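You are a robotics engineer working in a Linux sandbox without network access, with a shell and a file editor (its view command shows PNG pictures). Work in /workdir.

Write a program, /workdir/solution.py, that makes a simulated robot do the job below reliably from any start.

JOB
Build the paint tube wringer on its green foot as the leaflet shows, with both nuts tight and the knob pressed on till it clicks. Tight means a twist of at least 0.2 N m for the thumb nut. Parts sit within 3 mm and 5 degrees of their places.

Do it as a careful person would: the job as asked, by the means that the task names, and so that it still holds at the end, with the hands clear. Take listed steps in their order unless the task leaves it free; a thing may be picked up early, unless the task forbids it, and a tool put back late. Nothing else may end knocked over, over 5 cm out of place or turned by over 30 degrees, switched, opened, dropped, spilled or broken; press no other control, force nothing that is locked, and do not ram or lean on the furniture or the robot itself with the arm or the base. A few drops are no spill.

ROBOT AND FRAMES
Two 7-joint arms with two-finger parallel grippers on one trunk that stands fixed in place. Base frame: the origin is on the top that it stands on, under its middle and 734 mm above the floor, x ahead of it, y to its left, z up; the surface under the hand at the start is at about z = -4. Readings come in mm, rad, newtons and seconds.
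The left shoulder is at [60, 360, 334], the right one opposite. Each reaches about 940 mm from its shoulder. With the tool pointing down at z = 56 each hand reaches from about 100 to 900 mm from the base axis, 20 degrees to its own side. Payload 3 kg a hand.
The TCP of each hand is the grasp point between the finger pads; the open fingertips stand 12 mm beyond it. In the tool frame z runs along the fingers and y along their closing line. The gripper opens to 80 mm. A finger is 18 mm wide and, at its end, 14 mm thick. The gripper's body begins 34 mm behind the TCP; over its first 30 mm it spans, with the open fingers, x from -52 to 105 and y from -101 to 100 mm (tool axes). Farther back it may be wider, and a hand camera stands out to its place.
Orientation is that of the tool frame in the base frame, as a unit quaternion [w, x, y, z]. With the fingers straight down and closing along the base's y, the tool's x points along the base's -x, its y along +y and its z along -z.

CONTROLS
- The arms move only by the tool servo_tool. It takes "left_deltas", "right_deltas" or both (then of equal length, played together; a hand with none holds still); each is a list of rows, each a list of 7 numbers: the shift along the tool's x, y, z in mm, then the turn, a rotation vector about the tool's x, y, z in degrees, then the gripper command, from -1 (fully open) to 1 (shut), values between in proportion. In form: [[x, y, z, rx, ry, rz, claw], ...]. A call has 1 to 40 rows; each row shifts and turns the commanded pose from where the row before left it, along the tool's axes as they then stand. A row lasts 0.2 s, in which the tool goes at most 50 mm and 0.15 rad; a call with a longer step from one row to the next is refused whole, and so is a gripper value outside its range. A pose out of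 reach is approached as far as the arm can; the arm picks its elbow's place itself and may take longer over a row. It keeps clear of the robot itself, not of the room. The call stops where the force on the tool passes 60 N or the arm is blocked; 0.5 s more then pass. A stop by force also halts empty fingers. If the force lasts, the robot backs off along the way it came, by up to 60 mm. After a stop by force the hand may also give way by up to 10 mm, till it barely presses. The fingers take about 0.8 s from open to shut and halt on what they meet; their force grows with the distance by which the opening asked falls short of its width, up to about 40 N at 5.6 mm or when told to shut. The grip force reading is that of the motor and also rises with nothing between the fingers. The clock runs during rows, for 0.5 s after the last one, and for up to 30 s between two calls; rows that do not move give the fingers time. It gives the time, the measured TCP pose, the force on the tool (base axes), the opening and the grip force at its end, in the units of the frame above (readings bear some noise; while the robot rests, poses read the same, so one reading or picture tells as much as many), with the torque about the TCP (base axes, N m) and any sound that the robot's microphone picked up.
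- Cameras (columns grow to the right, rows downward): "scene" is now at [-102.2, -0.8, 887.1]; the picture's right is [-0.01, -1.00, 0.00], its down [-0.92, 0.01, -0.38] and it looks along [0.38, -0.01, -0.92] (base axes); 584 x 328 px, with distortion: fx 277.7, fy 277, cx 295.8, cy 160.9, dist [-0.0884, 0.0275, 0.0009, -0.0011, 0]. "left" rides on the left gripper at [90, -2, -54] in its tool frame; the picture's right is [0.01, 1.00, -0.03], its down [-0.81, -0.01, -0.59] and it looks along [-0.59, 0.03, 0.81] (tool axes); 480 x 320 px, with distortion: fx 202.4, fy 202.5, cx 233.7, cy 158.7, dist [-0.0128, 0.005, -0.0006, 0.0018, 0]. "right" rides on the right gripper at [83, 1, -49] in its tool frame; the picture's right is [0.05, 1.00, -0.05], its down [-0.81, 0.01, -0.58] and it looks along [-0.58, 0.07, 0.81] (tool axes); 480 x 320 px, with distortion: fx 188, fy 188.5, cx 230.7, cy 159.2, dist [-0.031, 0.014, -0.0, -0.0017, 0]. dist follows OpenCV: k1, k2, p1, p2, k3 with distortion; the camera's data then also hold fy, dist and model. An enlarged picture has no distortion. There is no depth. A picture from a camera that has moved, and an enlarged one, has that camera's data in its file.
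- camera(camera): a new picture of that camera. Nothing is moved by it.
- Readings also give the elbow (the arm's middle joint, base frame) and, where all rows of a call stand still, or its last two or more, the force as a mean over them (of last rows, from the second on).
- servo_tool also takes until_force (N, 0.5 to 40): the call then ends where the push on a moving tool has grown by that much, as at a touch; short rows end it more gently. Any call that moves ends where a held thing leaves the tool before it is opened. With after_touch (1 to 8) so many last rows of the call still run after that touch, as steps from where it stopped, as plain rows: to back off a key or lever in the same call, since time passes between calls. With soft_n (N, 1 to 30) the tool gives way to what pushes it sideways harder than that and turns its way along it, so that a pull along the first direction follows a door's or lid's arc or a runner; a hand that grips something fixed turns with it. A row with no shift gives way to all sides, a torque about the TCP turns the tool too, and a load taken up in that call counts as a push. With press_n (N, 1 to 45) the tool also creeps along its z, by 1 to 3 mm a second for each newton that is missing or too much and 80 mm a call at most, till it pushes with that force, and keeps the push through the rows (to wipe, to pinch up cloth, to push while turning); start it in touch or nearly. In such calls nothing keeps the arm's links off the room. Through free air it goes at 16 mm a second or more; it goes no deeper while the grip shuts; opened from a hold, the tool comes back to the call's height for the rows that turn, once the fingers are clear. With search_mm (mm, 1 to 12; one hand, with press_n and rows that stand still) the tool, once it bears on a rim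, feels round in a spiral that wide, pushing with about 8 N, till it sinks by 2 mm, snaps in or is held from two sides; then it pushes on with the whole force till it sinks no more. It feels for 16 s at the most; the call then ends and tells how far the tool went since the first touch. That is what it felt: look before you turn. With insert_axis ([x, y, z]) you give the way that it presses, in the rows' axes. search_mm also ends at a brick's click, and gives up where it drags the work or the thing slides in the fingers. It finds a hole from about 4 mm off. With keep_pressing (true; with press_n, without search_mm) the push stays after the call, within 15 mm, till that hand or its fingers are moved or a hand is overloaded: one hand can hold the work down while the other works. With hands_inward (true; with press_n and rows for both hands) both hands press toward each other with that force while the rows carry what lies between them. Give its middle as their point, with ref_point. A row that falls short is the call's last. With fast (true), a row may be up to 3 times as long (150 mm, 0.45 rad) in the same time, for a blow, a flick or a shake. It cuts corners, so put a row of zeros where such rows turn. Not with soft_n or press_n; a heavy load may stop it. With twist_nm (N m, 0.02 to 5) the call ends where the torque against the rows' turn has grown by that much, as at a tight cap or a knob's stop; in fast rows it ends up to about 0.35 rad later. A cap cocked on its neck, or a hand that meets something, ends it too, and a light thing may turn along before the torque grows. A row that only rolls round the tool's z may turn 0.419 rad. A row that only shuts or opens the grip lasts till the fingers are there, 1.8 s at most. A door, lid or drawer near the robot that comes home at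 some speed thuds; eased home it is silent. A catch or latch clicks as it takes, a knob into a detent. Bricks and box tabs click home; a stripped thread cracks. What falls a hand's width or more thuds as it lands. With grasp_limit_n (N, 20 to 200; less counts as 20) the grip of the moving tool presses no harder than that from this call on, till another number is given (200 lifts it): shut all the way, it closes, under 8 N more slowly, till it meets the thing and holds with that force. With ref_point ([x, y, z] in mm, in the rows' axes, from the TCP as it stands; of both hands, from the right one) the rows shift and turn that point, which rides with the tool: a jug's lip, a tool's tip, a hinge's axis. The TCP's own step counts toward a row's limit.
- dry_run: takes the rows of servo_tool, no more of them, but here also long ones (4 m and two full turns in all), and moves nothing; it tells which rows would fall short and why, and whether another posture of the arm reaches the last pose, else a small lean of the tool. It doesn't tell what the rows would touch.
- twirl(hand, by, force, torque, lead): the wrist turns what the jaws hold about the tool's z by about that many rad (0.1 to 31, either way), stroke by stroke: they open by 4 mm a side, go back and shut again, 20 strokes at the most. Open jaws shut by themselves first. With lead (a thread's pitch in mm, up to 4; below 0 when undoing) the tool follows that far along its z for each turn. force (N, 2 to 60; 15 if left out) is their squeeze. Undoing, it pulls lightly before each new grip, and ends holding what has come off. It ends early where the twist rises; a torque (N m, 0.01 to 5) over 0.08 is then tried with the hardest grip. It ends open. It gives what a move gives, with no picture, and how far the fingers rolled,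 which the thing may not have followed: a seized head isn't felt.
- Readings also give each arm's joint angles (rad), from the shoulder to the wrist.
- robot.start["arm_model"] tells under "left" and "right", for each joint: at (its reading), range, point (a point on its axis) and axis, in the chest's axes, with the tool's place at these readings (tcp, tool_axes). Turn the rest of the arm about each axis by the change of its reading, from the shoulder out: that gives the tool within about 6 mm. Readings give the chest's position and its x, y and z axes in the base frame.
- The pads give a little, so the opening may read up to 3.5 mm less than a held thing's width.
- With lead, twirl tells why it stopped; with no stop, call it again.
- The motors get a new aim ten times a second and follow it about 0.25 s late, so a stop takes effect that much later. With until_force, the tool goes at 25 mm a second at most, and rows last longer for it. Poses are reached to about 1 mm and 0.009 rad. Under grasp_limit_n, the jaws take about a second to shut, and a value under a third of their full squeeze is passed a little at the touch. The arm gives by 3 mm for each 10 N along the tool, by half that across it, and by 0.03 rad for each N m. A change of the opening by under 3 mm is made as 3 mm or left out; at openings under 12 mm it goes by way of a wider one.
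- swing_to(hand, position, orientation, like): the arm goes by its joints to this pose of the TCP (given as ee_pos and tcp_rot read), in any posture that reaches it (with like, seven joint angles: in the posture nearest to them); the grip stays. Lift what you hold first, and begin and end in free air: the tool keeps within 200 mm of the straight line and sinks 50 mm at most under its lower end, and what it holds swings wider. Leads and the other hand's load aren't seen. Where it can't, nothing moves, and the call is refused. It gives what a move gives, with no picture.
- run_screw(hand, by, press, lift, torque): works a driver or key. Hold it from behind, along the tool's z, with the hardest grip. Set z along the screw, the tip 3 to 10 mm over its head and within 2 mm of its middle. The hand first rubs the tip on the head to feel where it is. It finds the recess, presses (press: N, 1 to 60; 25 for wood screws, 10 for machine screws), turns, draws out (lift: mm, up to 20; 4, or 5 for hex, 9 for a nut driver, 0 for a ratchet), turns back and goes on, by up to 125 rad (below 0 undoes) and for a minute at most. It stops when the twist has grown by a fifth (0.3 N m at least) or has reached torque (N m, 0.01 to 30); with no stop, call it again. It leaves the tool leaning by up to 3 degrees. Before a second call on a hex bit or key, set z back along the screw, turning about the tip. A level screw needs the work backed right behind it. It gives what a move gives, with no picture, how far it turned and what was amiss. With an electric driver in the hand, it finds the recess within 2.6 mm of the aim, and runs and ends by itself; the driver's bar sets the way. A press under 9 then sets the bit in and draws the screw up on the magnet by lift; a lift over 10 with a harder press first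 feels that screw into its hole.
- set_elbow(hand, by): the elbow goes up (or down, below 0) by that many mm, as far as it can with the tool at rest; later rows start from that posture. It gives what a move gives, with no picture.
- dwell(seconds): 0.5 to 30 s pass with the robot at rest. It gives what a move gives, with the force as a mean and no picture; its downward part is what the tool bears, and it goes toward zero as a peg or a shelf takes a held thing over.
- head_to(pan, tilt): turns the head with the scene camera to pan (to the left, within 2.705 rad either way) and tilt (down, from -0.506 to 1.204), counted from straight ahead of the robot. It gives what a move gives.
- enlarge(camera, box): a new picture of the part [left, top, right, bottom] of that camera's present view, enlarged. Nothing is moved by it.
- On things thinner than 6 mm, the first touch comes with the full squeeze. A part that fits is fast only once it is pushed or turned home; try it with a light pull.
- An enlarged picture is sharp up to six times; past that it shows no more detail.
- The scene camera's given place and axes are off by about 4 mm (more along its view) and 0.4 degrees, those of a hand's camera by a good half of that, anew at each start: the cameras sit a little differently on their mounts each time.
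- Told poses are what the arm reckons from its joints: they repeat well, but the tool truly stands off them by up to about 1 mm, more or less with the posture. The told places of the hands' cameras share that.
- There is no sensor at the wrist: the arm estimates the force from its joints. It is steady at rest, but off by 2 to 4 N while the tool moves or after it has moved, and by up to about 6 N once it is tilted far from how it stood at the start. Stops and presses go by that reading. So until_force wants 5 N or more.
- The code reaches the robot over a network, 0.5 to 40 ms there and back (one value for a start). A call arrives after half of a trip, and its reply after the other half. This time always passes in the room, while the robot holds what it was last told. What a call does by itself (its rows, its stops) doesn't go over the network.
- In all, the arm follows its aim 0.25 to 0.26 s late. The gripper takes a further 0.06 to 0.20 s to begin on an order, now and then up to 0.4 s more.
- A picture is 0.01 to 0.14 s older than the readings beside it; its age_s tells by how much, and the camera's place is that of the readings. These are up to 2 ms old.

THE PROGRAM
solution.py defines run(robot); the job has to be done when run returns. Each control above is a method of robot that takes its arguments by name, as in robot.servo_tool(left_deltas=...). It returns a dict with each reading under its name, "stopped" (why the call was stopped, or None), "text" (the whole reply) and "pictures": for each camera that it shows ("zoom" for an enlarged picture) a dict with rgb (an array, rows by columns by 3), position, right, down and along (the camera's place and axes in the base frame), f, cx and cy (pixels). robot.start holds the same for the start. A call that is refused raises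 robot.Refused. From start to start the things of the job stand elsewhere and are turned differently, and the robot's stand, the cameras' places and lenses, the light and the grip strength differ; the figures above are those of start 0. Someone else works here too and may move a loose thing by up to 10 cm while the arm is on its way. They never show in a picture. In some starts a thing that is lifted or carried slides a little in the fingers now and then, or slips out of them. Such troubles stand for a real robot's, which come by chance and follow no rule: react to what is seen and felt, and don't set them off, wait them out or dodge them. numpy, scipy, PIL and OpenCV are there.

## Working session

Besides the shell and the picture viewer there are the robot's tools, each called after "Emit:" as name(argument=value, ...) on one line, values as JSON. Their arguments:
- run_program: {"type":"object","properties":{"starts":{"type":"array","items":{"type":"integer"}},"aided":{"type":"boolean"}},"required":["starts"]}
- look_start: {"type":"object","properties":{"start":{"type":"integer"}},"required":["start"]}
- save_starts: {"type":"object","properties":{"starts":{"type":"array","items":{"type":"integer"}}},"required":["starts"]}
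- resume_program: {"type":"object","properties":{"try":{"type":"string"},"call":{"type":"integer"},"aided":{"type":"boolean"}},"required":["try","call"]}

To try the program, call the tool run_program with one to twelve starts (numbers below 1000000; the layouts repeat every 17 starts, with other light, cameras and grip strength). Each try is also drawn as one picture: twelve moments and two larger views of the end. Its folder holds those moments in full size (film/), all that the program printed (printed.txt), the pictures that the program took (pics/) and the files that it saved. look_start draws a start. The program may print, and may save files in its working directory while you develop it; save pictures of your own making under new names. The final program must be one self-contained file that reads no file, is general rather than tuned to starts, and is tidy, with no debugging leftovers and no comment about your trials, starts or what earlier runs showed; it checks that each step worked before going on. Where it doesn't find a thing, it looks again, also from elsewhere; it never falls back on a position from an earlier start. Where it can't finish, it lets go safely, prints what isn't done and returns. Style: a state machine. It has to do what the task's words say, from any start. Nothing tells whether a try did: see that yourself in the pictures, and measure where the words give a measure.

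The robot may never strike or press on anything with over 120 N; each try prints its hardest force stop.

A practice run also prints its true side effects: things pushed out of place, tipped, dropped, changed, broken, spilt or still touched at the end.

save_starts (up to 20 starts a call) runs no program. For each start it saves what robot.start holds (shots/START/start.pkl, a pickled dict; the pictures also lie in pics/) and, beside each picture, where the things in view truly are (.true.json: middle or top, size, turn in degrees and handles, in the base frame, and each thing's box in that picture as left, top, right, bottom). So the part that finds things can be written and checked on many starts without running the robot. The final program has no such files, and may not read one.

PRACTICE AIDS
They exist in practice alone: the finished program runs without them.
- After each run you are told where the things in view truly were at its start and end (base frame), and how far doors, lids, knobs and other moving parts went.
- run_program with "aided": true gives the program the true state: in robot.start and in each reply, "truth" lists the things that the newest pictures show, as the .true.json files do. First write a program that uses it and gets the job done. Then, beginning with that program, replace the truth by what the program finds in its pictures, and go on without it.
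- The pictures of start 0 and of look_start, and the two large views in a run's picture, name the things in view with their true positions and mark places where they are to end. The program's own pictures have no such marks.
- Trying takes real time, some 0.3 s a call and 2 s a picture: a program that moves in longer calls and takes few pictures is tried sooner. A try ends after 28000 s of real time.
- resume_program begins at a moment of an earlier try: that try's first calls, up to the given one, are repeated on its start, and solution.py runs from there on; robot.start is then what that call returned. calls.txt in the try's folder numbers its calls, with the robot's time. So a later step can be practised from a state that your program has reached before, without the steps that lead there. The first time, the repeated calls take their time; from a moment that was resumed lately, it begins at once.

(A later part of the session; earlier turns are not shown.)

```bash
cd /workdir; python3 build.py; cat src/b_parts.py src/c_vision.py
```

```text
# ---------------------------------------------------------------------------------------- the kit
# Sizes are those of a kit of scale 1; the scale of the kit at hand is measured.
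# The foot's frame lies on its top face, with x away from the label.

POST_X, POST_Y, POST_RADIUS, POST_TOP, STUD_TOP = 15.0, 51.5, 4.0, 88.0, 104.0
FOOT_HALF = (57.0, 64.5, 6.0)
HOLE_RADIUS, GROOVE_RADIUS, SHAFT_RADIUS = 4.6, 5.4, 5.0


def foot_shape():
    x, y, z = FOOT_HALF
    shape = Shape([box((-x, -y, -2 * z), (x, y, 0))], 3.0)
    shape.rectangle(-x, x, -y, y, -0.3)
    shape.rectangle(-x, x, -y, y, -2 * z)
    shape.rectangle(-52, -36, -35, 35, 0.7)
    for ahead, left in itertools.product((-1, 1), repeat=2):
        shape.arc((ahead * 46, left * 53.5, 3), 4.1)
        x, y = ahead * POST_X, left * POST_Y
        shape.solids.append(rod(x, y, POST_RADIUS, 0, POST_TOP - 2))
        shape.lathe(x, y, (8, POST_RADIUS), (POST_TOP - 2, POST_RADIUS))
        if ahead == left:
            shape.lathe(x, y, (POST_TOP - 2, POST_RADIUS), (POST_TOP, 2.5))
            shape.arc((x, y, POST_TOP), 2.5)
        else:
            shape.solids.append(rod(x, y, 3, POST_TOP - 3, STUD_TOP - 1.5))
            shape.lathe(x, y, (POST_TOP, 3), (STUD_TOP - 1.5, 3), (STUD_TOP, 2))
            shape.arc((x, y, STUD_TOP), 2)
    return shape


def block_shape(z, groove_above, groove_below):
    x, y, r = 22.85, 6.85, GROOVE_RADIUS
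    shape = Shape([box((-x, -y, -z), (-r, y, z)), box((r, -y, -z), (x, y, z)),
                   box((-x, -y, r * groove_below - z), (x, y, z - r * groove_above))], 2.0)
    for side, grooved in ((1, groove_above), (-1, groove_below)):
        for start, end in ((-x, -r), (r, x)) if grooved else ((-x, x),):
            shape.rectangle(start, end, -y, y, side * z)
        for face in (-1, 1):
            shape.arc((face * POST_X, 0, side * z), HOLE_RADIUS)
            shape.line((side * x, face * y, -z), (side * x, face * y, z))
            if grooved:
                shape.arc((0, face * y, side * z), r, X, -side * Z, 0, math.pi)
    return shape


def plate_shape():
    shape = Shape([box((-23.85, -61.85, -3.85), (23.85, 61.85, 3.85))], 3.0)
    for z in (-3.85, 3.85):
        shape.rectangle(-23.85, 23.85, -61.85, 61.85, z)
        for x, y in itertools.product((-POST_X, POST_X), (-POST_Y, POST_Y)):
            shape.arc((x, y, z), HOLE_RADIUS)
    return shape


def roller_shape(rim, *ends):
    """Each end is the shaft's length and the chamfers that it may have.

    The body's flanks count for less, as each flute looks like one.
    """
    shape = Shape([rod(0, 0, 13.7, -42.5, 42.5), rod(0, 0, rim, -43.5, 43.5)], 2.5, clarity=0.75)
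    shape.lathe(0, 0, (-42.5, 14.25), (42.5, 14.25), weight=0.7)
    for side, (tip, *cuts) in zip((-1, 1), ends):
        shape.solids.append(rod(0, 0, SHAFT_RADIUS, 0, side * (tip - min(cuts))))
        shape.lathe(0, 0, (side * 43.5, SHAFT_RADIUS), (side * (tip - max(cuts)), SHAFT_RADIUS), weight=1.5)
        for z, radius in [(43.5, rim), (43.5, SHAFT_RADIUS)] + [(tip, SHAFT_RADIUS - cut) for cut in cuts]:
            shape.arc((0, 0, side * z), radius)
        shape.arc((0, 0, side * 42.5), 13.75, seen_from=-side * Z)
    return shape


def nut_shape():
    shape = Shape([rod(0, 0, 13.05, -3, 7), rod(0, 0, 7.5, -7, 0)], 2.0)
    for z in (-3, 7):
        shape.line(*[(13.5 * math.cos(a), 13.5 * math.sin(a), z) for a in np.arange(15, 376, 30) * DEG])
    for z, radius in ((7, 3.35), (-7, 3.35), (-7, 7.5)):
        shape.arc((0, 0, z), radius)
    return shape


def knob_shape():
    shape = Shape([rod(0, 0, 19.3, -15, 5), rod(0, 0, 11.65, 0, 15)], 2.0, clarity=0.75)
    shape.lathe(0, 0, (-13.5, 20.65), (5.1, 20.65), (9, 11.65), (15, 11.65))
    for z, radius in ((15, 11.65), (15, 5.0), (9, 11.65), (5.1, 20.4), (-14.7, 19.3)):
        shape.arc((0, 0, z), radius)
    return shape


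def leaflet_shape():
    """The sheet with its ruled panels; x runs up the sheet from the middle of its lower edge."""
    shape = Shape([box((0, -210, -60), (298, 210, 0))], 9.0)
    shape.rectangle(0, 298, -210, 210, 0)
    for x in (4, 91, 178.5, 266.5):
        shape.line((x, -201.5, 0), (x, 201.5, 0))
    for y, start, end in ((201.5, 4, 266), (100.7, 4, 266), (0, 91, 266), (-50.4, 4, 91), (-100.7, 91, 266),
                          (-201.5, 4, 266)):
        shape.line((start, y, 0), (end, y, 0))
    return shape


def pads_shape(width):
    """The finger pads, in the tool frame."""
    shape = Shape([], 0.8)
    for side in (-1, 1):
        for line in (((8.76, 9.28, -5.2), (8.76, 9.28, 7)), ((7.8, 8.31, -5.91), (-7.8, 8.31, -5.91)),
                     ((-8.76, 8, -5.91), (-8.76, -0.2, -5.91), (-3, -0.2, -5.91)), ((7, 0.5, 10.64), (7, 7, 10.64))):
            shape.line(*[(x, side * (width / 2 + y), z) for x, y, z in line])
    return shape


def finger_solids(width):
    """The fingers, in the tool frame."""
    pieces = ((8.8, 0, 14, -6, 11.7), (10, 8, 21, -16, -6), (10.5, 12, 26, -34, -16))
    return [box((-x, side * (width / 2 + inner), back), (x, side * (width / 2 + outer), front))
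            for side in (-1, 1) for x, inner, outer, back, front in pieces]


def gripper_solids(camera):
    """The gripper's body, its side box and cable, the wrist, and the camera on its stalk, in the tool frame."""
    return [box((-21, -102, -60), (21, 102, -34)), box((-26, -102, -105), (26, 102, -60)),
            box((-52, -16, -80), (-20, 16, -44)), box((-15, -98, -130), (15, 98, -105)), rod(0, 0, 47, -170, -105),
            Solid(shift(55, 0, -84) @ turn(-25 * DEG * Y), (38, 9, 8)),
            box((-16, -16, -34), (16, 16, -1)).moved(camera)]


@dataclass(eq=False)
class Kind:
    """A kind of part."""
    name: str
    colour: str
    shape: Shape
    half: tuple                 # half sizes of the body that is gripped
    symmetries: list            # turns that leave it looking and working the same
    ups: tuple                  # its own directions that may point up at rest, the usual one first
    is_round: bool = False
    grip_z: float = 0.0         # where along its own z the pads take it
    grip_depth: float = 99.0    # the middle of the pads stays within this of its top
    overhang: float = 0.0       # the fingers go this much deeper where it lies high over the table
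    levels: tuple = (0, 9)      # heights over the table at which it is looked for, the usual one first


def turns(count, flips=False):
    about_z = [turn(Z * 2 * math.pi * k / count) for k in range(count)]
    return about_z + [pose @ turn(X * math.pi) for pose in about_z if flips]


LEAFLET = leaflet_shape()
FOOT = Kind("foot", "green", foot_shape(), FOOT_HALF, turns(1), (Z,))
SADDLE = Kind("brass saddle", "brass", block_shape(14.85, True, False), (23, 7, 15), turns(2), (Z, Y, -Z, X),
              grip_depth=4)
SPACER = Kind("spacer block", "black", block_shape(14.85, True, True), (23, 7, 15), turns(2, True), (Z, Y, X),
              grip_depth=4)
TOP_BLOCK = Kind("top block", "red", block_shape(9.85, False, True), (23, 7, 10), turns(2), (Z, Y, -Z, X),
                 grip_depth=6)
DRIVE_ROLLER = Kind("drive roller", "blue", roller_shape(12.8, (60, 0), (84, 1.5)), (13.7, 13.7, 43), turns(24), (X,),
                    True, grip_depth=11.7, levels=(8, 0))
TOP_ROLLER = Kind("top roller", "steel", roller_shape(12.4, (60, 0, 1.1), (60, 0, 1.1)), (13.7, 13.7, 43),
                  turns(24, True), (X,), True, grip_depth=11.7, levels=(8, 0))
PLATE = Kind("bridge plate", "green", plate_shape(), (24, 62, 4), turns(2, True), (Z,), overhang=4.5,
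             levels=(18, 8, 0))
NUT = Kind("thumb nut", "brass", nut_shape(), (13.2, 13.2, 7), turns(12), (Z, -Z, X), True)
KNOB = Kind("knob", "black", knob_shape(), (20.3, 20.3, 15), turns(24), (X, Z, -Z), True, grip_z=-5, levels=(9, 0))


@dataclass(eq=False)
class Seat:
    """Where a part belongs, in the foot's frame."""
    name: str
    kind: Kind
    pose: np.ndarray
    travel: float               # from where the part first meets the posts or the shaft
    may_slide: float = 0.0      # the posts guide it well enough to be let go this far above its place
    way: tuple = (0, 0, 1)      # the side from which it comes


def leaflet_seats():
    """The seats in the order of the leaflet's steps."""
    sides = (("right", -1), ("left", 1))
    to_right = turn(X * math.pi / 2)

    def blocks(kind, bottom):
        return [Seat(f"{name} {kind.name}", kind, shift(0, side * POST_Y, bottom + kind.half[2]),
                     STUD_TOP - bottom, POST_TOP - bottom - 15) for name, side in sides]

    def roller(kind, height):
        return Seat(kind.name, kind, shift(z=height) @ to_right, STUD_TOP - height + SHAFT_RADIUS)

    nuts = [Seat(f"{name} {NUT.name}", NUT, shift(-side * POST_X, side * POST_Y, 95), STUD_TOP - POST_TOP)
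            for name, side in sides]
    return [*blocks(SADDLE, 0), roller(DRIVE_ROLLER, 30), *blocks(SPACER, 30), roller(TOP_ROLLER, 60),
            *blocks(TOP_BLOCK, 60), Seat(PLATE.name, PLATE, shift(z=84), STUD_TOP - 80), *nuts,
            Seat(KNOB.name, KNOB, shift(0, -79.3, 30) @ inverse(to_right), 21, way=(0, -1, 0))]


SEATS = leaflet_seats()

# ---------------------------------------------------------------------------------------- edge fitting

class View:
    """A picture without distortion, its camera's pose, and the solids known to stand before it."""

    def __init__(self, picture, pose):
        self.rgb, self.pose, self.blockers = np.asarray(picture["rgb"]), pose, []
        self.f, self.centre = picture["f"], np.array([picture["cx"], picture["cy"]])
        self.eye = pose[:3, 3]
        self.size = np.array(self.rgb.shape[1::-1])
        smooth = cv2.GaussianBlur(self.rgb.astype(np.float32), (0, 0), 0.8)
        self.slopes = [cv2.Scharr(smooth, -1, *order, scale=1 / 32) for order in ((1, 0), (0, 1))]
        grain = float(np.median(np.linalg.norm(self.slopes[0][::3, ::3], axis=2)))
        self.faint = 2.5 * grain + 0.02 * cv2.blur(smooth.mean(2), (9, 9))
        self.charts = {}

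    def project(self, points):
        local = (points - self.eye) @ self.pose[:3, :3]
        depth = np.maximum(local[..., 2:], 1.0)
        return self.f * local[..., :2] / depth + self.centre

    def rays(self, pixels):
        flat = (np.asarray(pixels, float) - self.centre) / self.f
        return unit(flat @ self.pose[:3, :2].T + self.pose[:3, 2])

    def on_level(self, pixels, height):
        rays = self.rays(pixels)
        return self.eye + rays * (height - self.eye[2]) / np.minimum(rays[..., 2:], -1e-3)

    def pixels_per_mm(self, point):
        return self.f / max((point - self.eye) @ self.pose[:3, 2], 1.0)

    def behind(self, solids, place=None, radius=0.0):
        """The same view with these solids before it too, as far as they may hide anything near the place."""
        if place is None:
            ray = self.rays(self.size / 2)
            spread = math.acos(min(ray @ self.rays((0, 0)), ray @ self.rays(self.size)))
        else:
            ray, spread = unit(place - self.eye), math.asin(min(radius / np.linalg.norm(place - self.eye), 1))
        result = copy.copy(self)
        result.blockers = list(self.blockers)
        for solid in solids:
            line = solid.pose[:3, 3] - self.eye
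            share = np.linalg.norm(solid.half) / np.linalg.norm(line)
            if share >= 1 or unit(line) @ ray > math.cos(spread + math.asin(share)):
                result.blockers.append(solid)
        return result

    def shows(self, points, grow=0.5):
        pixels = self.project(points)
        return ((pixels > 3) & (pixels < self.size - 4)).all(1) & in_sight(self.eye, points, self.blockers, grow)

    def trace(self, shape, pose):
        """The visible edge points of the shape, with their pixels and their normals in the picture."""
        points, tangents = shape.outline(apply(inverse(pose), self.eye))
        points, tangents = apply(pose, points), tangents @ pose[:3, :3].T
        shown = self.shows(points)
        points, tangents = points[shown], tangents[shown]
        pixels = self.project(points)
        along = unit(self.project(points + 0.1 * tangents) - pixels)
        return points, pixels, along[:, ::-1] * (1, -1)

    def edges_across(self, pixels, normals, reach):
        """Offsets and strengths (0 to 1) of the picture's edges that cross each normal."""
        offsets = np.arange(-reach - 1, reach + 2, dtype=float)
        spots = (pixels[:, None] + offsets[:, None] * normals[:, None]).astype(np.float32)
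        gx, gy, faint = [cv2.remap(image, spots, None, cv2.INTER_LINEAR, borderMode=cv2.BORDER_REPLICATE)
                         for image in (*self.slopes, self.faint)]
        across = np.linalg.norm(gx * normals[:, None, :1] + gy * normals[:, None, 1:], axis=2)
        aligned = across ** 2 / ((gx ** 2 + gy ** 2).sum(2) + 1e-6)
        before, here, after = across[:, :-2], across[:, 1:-1], across[:, 2:]
        strength = (across ** 2 / (across ** 2 + faint ** 2 + 1e-6)) ** 2 * np.clip((aligned - 0.7) / 0.2, 0, 1)
        fine = np.clip(0.5 * (after - before) / (2 * here - before - after + 1e-6), -0.5, 0.5)
        return offsets[1:-1] + fine, strength[:, 1:-1] * ((here >= before) & (here > after))

    def nearness(self, step):
        """For eight directions, on a grid of that step, how near an edge across that direction is."""
        if step not in self.charts:
            gx, gy = self.slopes
            xx, xy, yy = (gx * gx).sum(2), (gx * gy).sum(2), (gy * gy).sum(2)
            angle, slope = 0.5 * np.arctan2(2 * xy, xx - yy), np.sqrt(xx + yy) / (self.faint + 1e-3)
            vector = [np.clip(100 * slope * wave(angle), -2e4, 2e4).astype(np.int16) for wave in (np.cos, np.sin)]
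            ridge = cv2.Canny(*vector, 70, 110, L2gradient=True) > 0
            layers = []
            for direction in np.arange(8) * math.pi / 8:
                aligned = ridge & (np.abs(np.cos(angle - direction)) > math.cos(22 * DEG))
                away = [cv2.distanceTransform(np.uint8(~edges), cv2.DIST_L2, 3)[::step, ::step]
                        for edges in (aligned, aligned & (slope > 3))]
                layers.append(np.exp(-0.5 * (np.minimum(away, 99) / (1.5 * step)) ** 2).mean(0))
            self.charts[step] = np.array(layers)
        return self.charts[step]

    def sensitivity(self, points, pixels, normals):
        """By how many pixels each point moves along its normal for 1 mm along each base axis."""
        depth = (points - self.eye) @ self.pose[:3, 2]
        local = np.column_stack([self.f * normals, -((pixels - self.centre) * normals).sum(1)])
        return local @ self.pose[:3, :3].T / depth[:, None]


def support(shape, pose, views, slack=0.25, unseen=0.0):
    """The share of the shape's edges that the pictures bear out, with edges along and across it counting alike.

    Edges that fall together count once. Those and edges that are out of sight count as missing with weight `unseen`.
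    """
    found, due = np.zeros((2, 2)), np.eye(2)
    for view in views:
        _, pixels, normals = view.trace(shape, pose)
        density = view.pixels_per_mm(pose[:3, 3])
        near, apart = max(0.9, slack * density), pixels - pixels[:, None]
        shares = 1 / ((np.abs(apart @ normals[..., None])[..., 0] < near) & (np.abs(normals @ normals.T) > 0.9)
                      & (np.linalg.norm(apart, axis=2) < 0.5 * shape.spacing * density)).sum(1)
        hidden = len(shape.outline(apply(inverse(pose), view.eye))[0]) - shares.sum()
        due += normals.T * shares @ normals + np.eye(2) * max(unseen * hidden, 25 - shares.sum()) / 2
        if len(pixels):
            offsets, strength = view.edges_across(pixels, normals, math.ceil(near))
            found += normals.T * shares * np.minimum(2 * (strength * (np.abs(offsets) < near)).max(1), 1) @ normals
    return float(np.trace(np.linalg.solve(due, found)) / 2 / shape.clarity)


def slide(shape, poses, view, reach, normal=Z, count=4, grain=0.5):
    """Slides each pose by up to `reach` mm, square to the normal, to match the picture; gives the best."""
    density = view.pixels_per_mm(poses[0][:3, 3])
    step = max(1, round(grain * density))
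    span = min(math.ceil(reach * density / step), 70)
    charts = np.pad(view.nearness(step), ((0, 0), (span, span + 1), (span, span + 1)))
    windows = np.lib.stride_tricks.sliding_window_view(charts, (2 * span + 1,) * 2, (1, 2))
    found = []
    for pose in poses:
        _, pixels, normals = view.trace(shape, pose)
        column, row = np.round(pixels / step).astype(int).T
        direction = np.round(np.arctan2(normals[:, 1], normals[:, 0]) * 8 / math.pi).astype(int) % 8
        scores = windows[direction, row, column].sum(0) / max(len(pixels), 30)
        best = np.array(np.unravel_index(scores.argmax(), scores.shape))[::-1]
        ray = view.rays(view.project(pose[:3, 3]) + step * (best - span))
        middle = view.eye + ray * ((pose[:3, 3] - view.eye) @ normal) / (ray @ normal)
        found.append((scores.max(), nudged(pose, middle - pose[:3, 3]) if len(pixels) else pose))
    return [pose for _, pose in sorted(found, key=lambda pair: -pair[0])[:count]]


def fit(shape, pose, views, doubt, reach=3.0):
    """Draws the shape onto the pictures' edges from within `reach` mm; gives its pose and its growth.

    `doubt` has as columns the ways in which the pose may be off, each as shift (3), turn (3), growth (1).
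    """
    state, first, growth = np.zeros(doubt.shape[1]), pose, 1.0
    for span in (reach, reach / 2, reach / 4, 0.0):
        rows, offsets, strengths, spans = [], [], [], []
        pixel_spans = [max(3, round(span * view.pixels_per_mm(pose[:3, 3]))) for view in views]
        for view, pixel_span in zip(views, pixel_spans):
            points, pixels, normals = view.trace(shape.scaled(growth), pose)
            if len(points):
                pull, arm = view.sensitivity(points, pixels, normals), points - pose[:3, 3]
                rows.append(np.column_stack([pull, np.cross(arm, pull), (arm * pull).sum(1)]) @ doubt)
                offset, strength = view.edges_across(pixels, normals, min(max(pixel_spans), 80))
                offsets.append(offset)
                strengths.append(strength)
                spans.append(np.full(len(points), pixel_span))
        if not rows:
            break
        rows, offsets, strengths, spans = map(np.concatenate, (rows, offsets, strengths, spans))
        offsets = offsets + (rows @ state)[:, None]
        for share in np.geomspace(0.5, 0.17, 8):
            width = share * spans
            weights = strengths * np.exp(-0.5 * ((offsets - (rows @ state)[:, None]) / width[:, None]) ** 2)
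            total = weights.sum(1)
            wanted = (weights * offsets).sum(1) / (total + 1e-9)
            weighted = rows.T * (total / (total + 0.2) / (2.5 * width) ** 2)
            state = np.linalg.solve(weighted @ rows + np.eye(len(state)), weighted @ wanted)
        change = doubt @ state
        pose, growth = nudged(first, change[:3], change[3:6]), 1 + change[6]
    return pose, growth


def best_of(sightings):
    """The sighting with the most support. A sighting is a support and a pose."""
    return max(sightings, key=lambda sighting: sighting[0])


def best_fit(shape, seeds, views, doubt, reach=3.0, unseen=0.0):
    """The best sighting among the fits from these seeds."""
    poses = [fit(shape, seed, views, doubt, reach)[0] for seed in seeds]
    return best_of((support(shape, pose, views, unseen=unseen), pose) for pose in poses)


def nearer_and_farther(pose, view):
    return [nudged(pose, step * unit(pose[:3, 3] - view.eye)) for step in (0, -2, 2, -4, 4, -7, 7)]


def doubts(step, degrees, growth=0.0, axes=np.eye(4)):
    """The `doubt` of a fit, from shifts along and turns about the axes of a pose."""
    result = np.zeros((7, 7))
    result[:3, :3] = axes[:3, :3] * step
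    result[3:6, 3:6] = axes[:3, :3] * np.multiply(degrees, DEG)
    result[6, 6] = growth
    return result
```

Emit:
run_program(starts=[103,104,107,108], aided=true)

```text
start 103: the program ran to its end; ended at 975 s after 571 calls; force stops 0; side effects: none; picture: runs/039_start103/film.png
truly, at the start (base frame, mm): brass saddle middle [236.0, 290.0, 14.0], turned 144.0 degrees; brass saddle middle [405.0, -61.0, 14.0], turned 96.0 degrees; spacer block middle [389.0, 49.0, 14.0], turned 150.0 degrees; spacer block middle [221.0, -177.0, 14.0], turned -134.0 degrees; top block middle [219.0, 72.0, 9.0], turned -74.0 degrees; top block middle [138.0, -149.0, 9.0], turned -63.0 degrees; drive roller middle [360.0, 169.0, 20.0], turned -155.0 degrees; top roller middle [407.0, 205.0, 20.0], turned 25.0 degrees; bridge plate middle [474.0, -306.0, 22.0], turned -137.0 degrees; thumb nut middle [215.0, -293.0, 6.0], turned 154.0 degrees; winding knob middle [428.0, -416.0, 28.0], turned -166.0 degrees; leaflet middle [595.0, -51.0, 125.0], turned -84.0 degrees; roller board middle [381.0, 193.0, 3.0], turned -65.0 degrees; bridge board middle [422.0, -352.0, 8.0], turned -85.0 degrees
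truly, at the end (base frame, mm): brass saddle middle [319.0, -135.0, 27.0], turned 96.0 degrees; spacer block middle [308.0, -26.0, 59.0], turned -84.0 degrees; spacer block middle [319.0, -135.0, 59.0], turned -84.0 degrees; top block middle [319.0, -135.0, 85.0], turned -84.0 degrees; drive roller middle [314.0, -93.0, 43.0], turned -174.0 degrees; top roller middle [313.0, -80.0, 74.0], turned 6.0 degrees; bridge plate middle [312.0, -80.0, 100.0], turned -84.0 degrees; thumb nut middle [335.0, -133.0, 112.0], turned 115.0 degrees; thumb nut middle [291.0, -27.0, 112.0], turned 179.0 degrees; winding knob middle [322.0, -166.0, 43.0], turned 6.0 degrees; clamp bar middle [354.0, 673.0, 12.0], turned -53.0 degrees; ledge middle [237.0, 661.0, 14.0], turned -84.0 degrees
992s 571 calls; [367] the thumb nut slipped out of the fingers. x2 | [413] the thumb nut has moved. | [426] the thumb nut is not where it was. | [442] the thumb nut slipped out of the fingers. | [571] The wringer is built.

start 104: the program ran to its end; ended at 1218 s after 632 calls; force stops 0; side effects: none; picture: runs/039_start104/film.png
truly, at the start (base frame, mm): brass saddle middle [269.0, -284.0, 4.0], turned 151.0 degrees; brass saddle middle [180.0, -293.0, 4.0], turned -136.0 degrees; spacer block middle [389.0, -296.0, 4.0], turned 30.0 degrees; spacer block middle [380.0, -529.0, 4.0], turned 86.0 degrees; top block middle [196.0, -456.0, -1.0], turned 131.0 degrees; drive roller middle [318.0, -148.0, 11.0], turned 25.0 degrees; top roller middle [365.0, -113.0, 11.0], turned 25.0 degrees; bridge plate middle [320.0, -706.0, 11.0], turned -71.0 degrees; thumb nut middle [304.0, -353.0, -3.0], turned 107.0 degrees; thumb nut middle [448.0, -695.0, -3.0],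 turned 22.0 degrees; winding knob middle [321.0, -815.0, 17.0], turned 123.0 degrees; leaflet middle [592.0, -469.0, 118.0], turned -93.0 degrees; head rail middle [420.0, 43.0, -4.0], turned -29.0 degrees; bridge board middle [305.0, -751.0, -1.0], turned -71.0 degrees; roller board middle [340.0, -126.0, -4.0], turned -65.0 degrees
truly, at the end (base frame, mm): brass saddle middle [305.0, -502.0, 15.0], turned 87.0 degrees; brass saddle middle [311.0, -405.0, 15.0], turned -93.0 degrees; spacer block middle [306.0, -502.0, 44.0], turned -93.0 degrees; spacer block middle [311.0, -405.0, 44.0], turned 87.0 degrees; top block middle [310.0, -405.0, 67.0], turned -93.0 degrees; top block middle [306.0, -503.0, 67.0], turned -93.0 degrees; drive roller middle [308.0, -464.0, 29.0], turned 177.0 degrees; top roller middle [309.0, -454.0, 57.0], turned 177.0 degrees; bridge plate middle [309.0, -454.0, 80.0], turned 87.0 degrees; thumb nut middle [297.0, -405.0, 91.0], turned -163.0 degrees; thumb nut middle [320.0, -503.0, 91.0], turned -117.0 degrees; winding knob middle [304.0, -529.0, 29.0], turned -3.0 degrees; easel base middle [379.0, 524.0, 7.0], turned -93.0 degrees
1344s 632 calls; [64] [64 73s] approach ASIDE top block [ 196. -456.   -3.] right cost 6.5 lean 30 | [71] the top block needs another grasp. | [109] [109 167s] approach ASIDE brass saddle [ 179. -292.    3.] left cost 6.0 lean 15 | [120] the fingers did not come round the brass saddle. | [130] the brass saddle needs another grasp. | [156] the left brass saddle caught on its way down. x4 | [204] the brass saddle has to be taken anew. | [265] the arm did not go the planned way. | [419] [419 792s] approach ASIDE top block [ 197. -457.   -0.] right cost 13.2 lean 28 | [472] [472 885s] approach ASIDE bridge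 plate [ 320. -707.   11.] right cost 4.2 lean 15 | [632] The wringer is built.

start 107: the program ran to its end; ended at 1037 s after 594 calls; force stops 1, the hardest at 86 N; side effects: none; picture: runs/039_start107/film.png
truly, at the start (base frame, mm): brass saddle middle [104.0, 215.0, 14.0], turned 115.0 degrees; brass saddle middle [193.0, 181.0, 14.0], turned -10.0 degrees; spacer block middle [167.0, -87.0, 14.0], turned 11.0 degrees; spacer block middle [300.0, 188.0, 14.0], turned -35.0 degrees; top block middle [413.0, -31.0, 9.0], turned -49.0 degrees; top block middle [498.0, -273.0, 9.0], turned -118.0 degrees; drive roller middle [301.0, 305.0, 21.0], turned -1.0 degrees; top roller middle [364.0, 332.0, 21.0], turned 3.0 degrees; bridge plate middle [347.0, -212.0, 21.0], turned 76.0 degrees; thumb nut middle [212.0, 50.0, 6.0], turned -1.0 degrees; thumb nut middle [99.0, -227.0, 6.0], turned 113.0 degrees; winding knob middle [324.0, -315.0, 27.0], turned 141.0 degrees; leaflet middle [574.0, 83.0, 136.0], turned -87.0 degrees; head rail middle [449.0, 599.0, 5.0], turned -28.0 degrees; roller board middle [331.0, 331.0, 5.0], turned -87.0 degrees; steel cup middle [269.0, 584.0, 13.0], turned -129.0 degrees
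truly, at the end (base frame, mm): brass saddle middle [325.0, 1.0, 26.0], turned 90.0 degrees; spacer block middle [325.0, 0.0, 55.0], turned -90.0 degrees; drive roller middle [325.0, 40.0, 40.0], turned 180.0 degrees; top roller middle [325.0, 51.0, 69.0], turned 180.0 degrees; bridge plate middle [324.0, 51.0, 93.0], turned 90.0 degrees; thumb nut middle [339.0, 1.0, 103.0], turned 179.0 degrees; thumb nut middle [310.0, 101.0, 103.0], turned 63.0 degrees; winding knob middle [325.0, -27.0, 40.0], turned 180.0 degrees; steel cup middle [269.0, 584.0, 13.0], turned -129.0 degrees
1055s 594 calls; [99] the brass saddle slipped out of the fingers. | [265] the top block slipped out of the fingers. | [276] [276 351s] approach ASIDE top block [402.  11.   7.] left cost 22.7 lean 0 | [329] [329 435s] approach ASIDE top block [ 195. -130.    9.] left cost 17.4 lean 1 | [353] [353 470s] approach ASIDE top block [170. -34.   7.] left cost 9.9 lean 11 | [373] [373 494s] approach ASIDE top block [ 115. -128.    7.] left cost 10.2 lean 1 | [439] the bridge plate slipped out of the fingers. | [594] The wringer is built.

start 108: the program ran to its end; ended at 879 s after 461 calls; force stops 0; side effects: none; picture: runs/039_start108/film.png
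truly, at the start (base frame, mm): brass saddle middle [156.0, 205.0, 6.0], turned -63.0 degrees; brass saddle middle [254.0, 38.0, 6.0], turned -141.0 degrees; spacer block middle [226.0, -77.0, 6.0], turned -94.0 degrees; spacer block middle [471.0, -164.0, 6.0], turned -122.0 degrees; top block middle [262.0, 343.0, 1.0], turned -76.0 degrees; top block middle [230.0, -441.0, 1.0], turned -159.0 degrees; drive roller middle [368.0, 191.0, 12.0], turned -175.0 degrees; top roller middle [428.0, 207.0, 12.0], turned -175.0 degrees; bridge plate middle [389.0, -250.0, 12.0], turned -105.0 degrees; thumb nut middle [365.0, -457.0, -2.0], turned -16.0 degrees; thumb nut middle [139.0, -82.0, -2.0], turned -87.0 degrees; winding knob middle [336.0, -345.0, 19.0], turned -15.0 degrees; bridge board middle [354.0, -277.0, 0.0], turned -105.0 degrees; leaflet middle [614.0, -41.0, 127.0], turned -85.0 degrees; roller board middle [397.0, 204.0, -3.0], turned -85.0 degrees
truly, at the end (base frame, mm): brass saddle middle [335.0, -115.0, 18.0], turned -85.0 degrees; drive roller middle [331.0, -75.0, 32.0], turned -175.0 degrees; bridge plate middle [332.0, -63.0, 85.0], turned -85.0 degrees; thumb nut middle [350.0, -113.0, 96.0], turned -178.0 degrees; thumb nut middle [312.0, -15.0, 96.0], turned -125.0 degrees; winding knob middle [337.0, -142.0, 32.0], turned -175.0 degrees; head rail middle [355.0, 500.0, -3.0], turned 5.0 degrees
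931s 461 calls; [429] the knob needs another grasp. | [461] The wringer is built.
```

```bash
cd /workdir; cat src/f_robot.py src/g_room.py
```

```text
# ---------------------------------------------------------------------------------------- the robot

WIDE_OPEN = 80.0
THREAD_PITCH, NUT_TORQUE, LEAST_TORQUE = 1.0, 0.35, 0.25    # mm, N m, N m
PARKED = np.array([-0.7, -0.8, 0, 2.5, 0, 1.44, -0.5])


def told_pose(picture):
    return frame(np.transpose([picture["right"], picture["down"], picture["along"]]), picture["position"])


class Camera:
    """Takes enlarged pictures. `error` leads from the camera's told pose to its true one."""

    def __init__(self, robot, name, picture):
        self.robot, self.name = robot, name
        self.told, self.error = told_pose(picture), np.eye(4)
        self.size = np.array(np.shape(picture["rgb"])[1::-1], float)
        self.lens = np.array([[picture["f"], 0, picture["cx"]],
                              [0, picture.get("fy", picture["f"]), picture["cy"]], [0, 0, 1]], float)
        self.distortion = np.array(picture.get("dist", np.zeros(5)), float)

    def pixels(self, points):
        local = apply(inverse(self.told @ self.error), points)
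        local[:, 2] = np.maximum(local[:, 2], 0.4 * np.hypot(local[:, 0], local[:, 1]) + 1)
        return cv2.projectPoints(local, np.zeros(3), np.zeros(3), self.lens, self.distortion)[0][:, 0]

    def covers(self, point):
        pixel = self.pixels([point])[0]
        return bool(((pixel > 8) & (pixel < self.size - 8)).all())

    def look(self, points=None, margin=0.0):
        """A view of the points with that margin round them, or of all that the camera sees."""
        middle, half = self.size / 2, self.size / 2
        if points is not None:
            around = np.reshape(points, (-1, 1, 3)) + margin * np.vstack([np.eye(3), -np.eye(3)]) @ self.told[:3, :3].T
            pixels = np.clip(self.pixels(around.reshape(-1, 3)), 0, self.size)
            half = half * max(1 / 6, *np.ptp(pixels, axis=0) / self.size)
            middle = np.clip((pixels.min(0) + pixels.max(0)) / 2, half, self.size - half)
        corners = np.clip([middle - half, middle + half], 0, self.size)
        picture = self.robot.enlarge(camera=self.name, box=corners.ravel().tolist())["pictures"]["zoom"]
        return View(picture, self.told @ self.error @ inverse(self.told) @ told_pose(picture))


class Hand:
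    """One arm with its gripper and camera, and its latest readings."""

    def __init__(self, robot, name):
        start = robot.start
        self.robot, self.name, self.side = robot, name, 1 if name == "left" else -1
        chest = frame(np.transpose(start["chest axes"]), start["chest position"])
        self.arm = Arm(start["arm_model"][name], chest, self.side)
        self.camera = Camera(robot, name, start["pictures"][name])
        self.mount = inverse(self.pose_in(start)) @ self.camera.told
        self.body = gripper_solids(self.mount)
        self.claw, self.parked = -1.0, PARKED
        self.handicap = 0.0     # the cost of working with this hand if its camera sees badly
        self.barred = []        # postures that the arm would not take
        self.clicked = False    # a click has been heard
        self.read(start)
        self.aim = self.pose

    def pose_in(self, reply):
        w, x, y, z = reply[f"{self.name}_tcp_rot"]
        return frame(Rotation.from_quat([x, y, z, w]).as_matrix(), reply[f"{self.name}_ee_pos"])

    def read(self, reply):
        self.pose = self.pose_in(reply)
        self.posture = np.array(reply[f"{self.name}_joint angles"], float)
        self.force = np.array(reply[f"{self.name}_wrist_force"], float)
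        self.width = float(reply[f"{self.name}_width"])
        self.camera.told = self.pose @ self.mount
        self.clicked |= bool(re.search(r"^heard.*(snap|click)", reply.get("text", ""), re.MULTILINE))
        return reply

    @property
    def burden(self):
        """The added cost of working with this hand."""
        return self.handicap + len(self.barred)

    def solids(self, posture, berth=0.0):
        tool = self.arm.tool(posture[None])[0]
        return ([Ball(*ball) for ball in self.arm.balls(posture[None])[0] + (0, 0, 0, berth)]
                + [solid.moved(tool) for solid in finger_solids(self.width) + self.body])

    @functools.lru_cache(maxsize=None)
    def skin(self, width, spacing):
        """Points on the fingers and points on the rest of the gripper, in the tool frame."""
        return (np.vstack([solid.skin(0.7 * spacing) for solid in finger_solids(width)]),
                np.vstack([solid.skin(spacing) for solid in self.body]))

    def servo(self, rows, **options):
        rows = [[*map(float, row), self.claw] for row in rows]
        return self.read(self.robot.servo_tool(**{f"{self.name}_deltas": rows}, **options))

    def move(self, target, speed=100.0, **options):
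        """Moves the tool straight to the target; tells whether it came there without a stop."""
        step = target[:3, 3] - self.aim[:3, 3]
        rotation = turn_between(self.aim, target) @ self.aim[:3, :3]
        count = math.ceil(5 * max(np.linalg.norm(step), 200 * np.linalg.norm(rotation)) / speed)
        count = min(max(count, 1), 40)
        reply = self.servo([[*step @ (self.aim @ turn(rotation * k / count))[:3, :3] / count,
                             *rotation / DEG / count] for k in range(count)], **options)
        arrived = not reply["stopped"] and distance(self.pose, target) < 5
        held_back = not reply["stopped"] and np.linalg.norm(self.force) > 14
        self.aim = target if arrived or held_back else self.pose
        return arrived

    def swing(self, posture, pose=None, halvings=3):
        """Goes by the joints to the posture, in shorter steps if need be; tells whether it came there."""
        pose = self.arm.tool(posture[None])[0] if pose is None else pose
        x, y, z, w = Rotation.from_matrix(pose[:3, :3]).as_quat().tolist()
        try:
            reply = self.read(self.robot.swing_to(hand=self.name, position=pose[:3, 3].tolist(),
                                                  orientation=[w, x, y, z], like=posture.tolist()))
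        except self.robot.Refused:
            print('   from', self.posture, 'to', posture, pose[:3, 3].round())  # DEV
            return (halvings > 0 and self.swing((self.posture + posture) / 2, None, halvings - 1)
                    and self.swing(posture, pose, halvings - 1))
        arrived = not reply["stopped"] and distance(self.pose, pose) < 5
        self.aim = pose if arrived else self.pose
        return arrived

    def feel_in(self, direction, force, width=3):
        """Feels that widely for the hole with what the hand holds, and pushes that on with that force."""
        axis = (direction @ self.pose[:3, :3]).tolist()
        self.servo(np.zeros((2, 6)), press_n=force, search_mm=width, insert_axis=axis)
        self.aim = self.pose

    def twirl(self, angle, squeeze):
        """Screws the nut between the jaws on, or off; tells why that stopped, if it did."""
        reply = self.read(self.robot.twirl(hand=self.name, by=angle, lead=math.copysign(THREAD_PITCH, angle),
                                           force=squeeze, torque=NUT_TORQUE))
        self.aim = self.pose
        print('   twirl', [l for l in reply['text'].split('\n') if 'roll' in l], self.width)  # DEV
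        return reply["stopped"]

    def set_jaws(self, width, **options):
        self.claw = float(np.clip(1 - 2 * width / WIDE_OPEN, -1, 1))
        return self.servo(np.zeros((3, 6)), **options)

    def rest(self):
        return self.read(self.robot.dwell(seconds=0.5))

    def in_view(self):
        """The parts of the gripper that stand before its camera."""
        return [solid.moved(self.pose) for solid in finger_solids(self.width) + self.body[:1]]

    def look(self, points=None, margin=0.0):
        return self.camera.look(points, margin).behind(self.in_view())

    def calibrate(self):
        """Finds the camera's error from where it sees the open fingers; tells whether that worked."""
        pads = pads_shape(WIDE_OPEN)
        views = [self.camera.look(apply(self.pose, (0, side * (WIDE_OPEN / 2 + 5), 3)), 22) for side in (-1, 1)]
        along = self.camera.told[:3, 2]
        seeds = [nudged(self.pose, depth * along) for depth in np.linspace(-9, 9, 7)]
        seeds = [seed for view in views for seed in slide(pads, seeds, view, 9, normal=along, count=7)]
        score, seen = best_fit(pads, seeds, views, doubts(3, 0.15), reach=2.0)
        print('   pads', round(score, 2), views[0].rgb.mean().round())  # DEV
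        if score < 0.65:
            return False
        self.camera.error = inverse(self.mount) @ inverse(seen) @ self.camera.told @ self.camera.error
        self.body = gripper_solids(self.mount @ self.camera.error)
        self.skin.cache_clear()
        return True



# ---------------------------------------------------------------------------------------- the scene

class Thing:
    """The foot or a part, as last seen."""

    def __init__(self, kind, pose, scale, seat=None):
        self.kind, self.pose, self.scale, self.seat = kind, pose, scale, seat
        self.shape, self.half = kind.shape.scaled(scale), scale * np.array(kind.half)
        self.radius = np.linalg.norm(self.shape.edges[:, :3], axis=1).max()
        self.support = 0.0          # how well the pictures bear it out
        self.way = None             # if it is stuck on the posts or the shaft, the way that it comes off
        self.failed_grasps = []     # hand and pose
        self.may_wait = False       # it is known that it can still be picked when its turn comes

    @property
    def place(self):
        return self.pose[:3, 3]

    def solids(self):
        return self.shape.at(self.pose)

    def corners(self):
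        return np.vstack([solid.corners() for solid in self.solids()])

    def skin(self, pose, spacing):
        return np.vstack([solid.skin(spacing) for solid in self.shape.at(pose)])

    def bottom(self, pose):
        return self.skin(pose, 5)[:, 2].min()

    def turned_like(self, pose, like):
        """Of the poses that are as good as this one, the one that is turned most like the other."""
        return max((pose @ symmetry for symmetry in self.kind.symmetries),
                   key=lambda twin: np.sum(twin[:3, :3] * like[:3, :3]))

    def is_near(self, pose, mm, degrees):
        """Whether it lies that near the pose; a round thing may be turned about its axis at will."""
        twin = self.turned_like(self.pose, pose)
        if self.kind.is_round:
            return distance(twin, pose) < mm and twin[:3, 2] @ pose[:3, 2] > math.cos(degrees * DEG)
        return distance(twin, pose) < mm and angle_between(twin, pose) < degrees * DEG


class Room:
    """All that is known to stand about the robot. Clutter is what is seen but not recognised, such as the boards."""

    def __init__(self, hands):
        self.hands, self.table, self.scale = hands, -4.0, 1.0
        self.foot, self.things, self.backdrop, self.clutter = None, [], [], []
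        self.decoys = []            # what the head took for a part, but a hand did not
        self.stand = [rod(0, 0, 58, -20, 62, 20), box((-130, -33, 60), (82, 33, 118), 20),
                      Solid(shift(-50, 0, 340) @ turn(-12.3 * DEG * Y), (22, 22, 240), True, 15),
                      box((-200, -110, 560), (-20, 110, 1000))]
        for x, y, z in (hand.arm.shoulder for hand in hands):
            self.stand += [box((x - 160, y - 97, -20), (x + 97, y + 97, 1))]
            self.stand += [rod(x, y, radius, 0, top, 27) for radius, top in ((73, 30), (67, 85), (61, z))]
            self.stand += [box((x - 155, y - side, 0), (x + 18, y + side, top), 27)
                           for side, top in ((95, 20), (87, 55), (80, 95))]

    def solids(self, *without):
        """Everything on the table but these things."""
        things = [thing for thing in [self.foot, *self.things] if thing and thing not in without]
        return self.stand + self.backdrop + [solid for thing in things for solid in thing.solids()]

    def tall(self):
        return self.stand + self.backdrop + self.foot.solids()

    def blockers(self, eye, *without):
        """What may hide something from a camera at the eye."""
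        arms = [solid for hand in self.hands if np.linalg.norm(hand.camera.told[:3, 3] - eye) > 50
                for solid in hand.solids(hand.posture)]
        return [solid for solid in self.solids(*without) + arms if solid.gap(eye) + solid.berth > 0]

    def grid(self, radius, step):
        """Points on the table, in front of the robot and within that radius of the foot."""
        ticks = np.arange(-radius, radius + 1, step)
        points = np.array([(x, y, 0) for x in ticks for y in ticks if math.hypot(x, y) <= radius])
        points = points + (*self.foot.place[:2], self.table)
        return points[(points[:, 0] > -40) & (points[:, 0] < self.foot.place[0] + 380)]

    def levels(self, kind, place):
        """The heights on which such a part may rest at the place, the likeliest first."""
        on_foot = gaps(np.array([*place[:2], self.table]), self.foot.solids()) < 3
        return [self.foot.place[2]] * int(on_foot) + [self.table + level for level in kind.levels]

    def other(self, hand):
        return self.hands[hand is self.hands[0]]

    def loose(self, kind=None):
        return [thing for thing in self.things if not thing.seat and kind in (None, thing.kind)]

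    def goal(self, seat):
        return self.foot.pose @ nudged(seat.pose, (self.scale - 1) * seat.pose[:3, 3])

    def way(self, seat):
        return self.foot.pose[:3, :3] @ seat.way

    def open_seats(self):
        taken = [thing.seat for thing in self.things]
        return [seat for seat in SEATS if seat not in taken]

    def needs(self, kind):
        return sum(seat.kind is kind for seat in self.open_seats())

    def missing(self):
        """The kinds of which too few are known."""
        return [seat.kind for seat in self.open_seats() if len(self.loose(seat.kind)) < self.needs(seat.kind)]

    def with_moved(self, thing, pose):
        """The room as it would be with the thing at that pose, and the thing there."""
        room, moved = copy.copy(self), Thing(thing.kind, pose, thing.scale)
        room.things = [moved if other is thing else other for other in self.things]
        return room, moved

    def at_turn_of(self, thing):
        """The room as it will be at the thing's last seat, and that seat."""
        seats = self.open_seats()
        last = max(k for k, seat in enumerate(seats) if seat.kind is thing.kind)
        used = [seat.kind for seat in seats[:last]]
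        later = copy.copy(self)
        later.things = [other for other in self.things if other is thing or other.seat or other.kind not in used]
        later.things += [Thing(seat.kind, self.goal(seat), self.scale, seat) for seat in seats[:last]]
        return later, seats[last]
```

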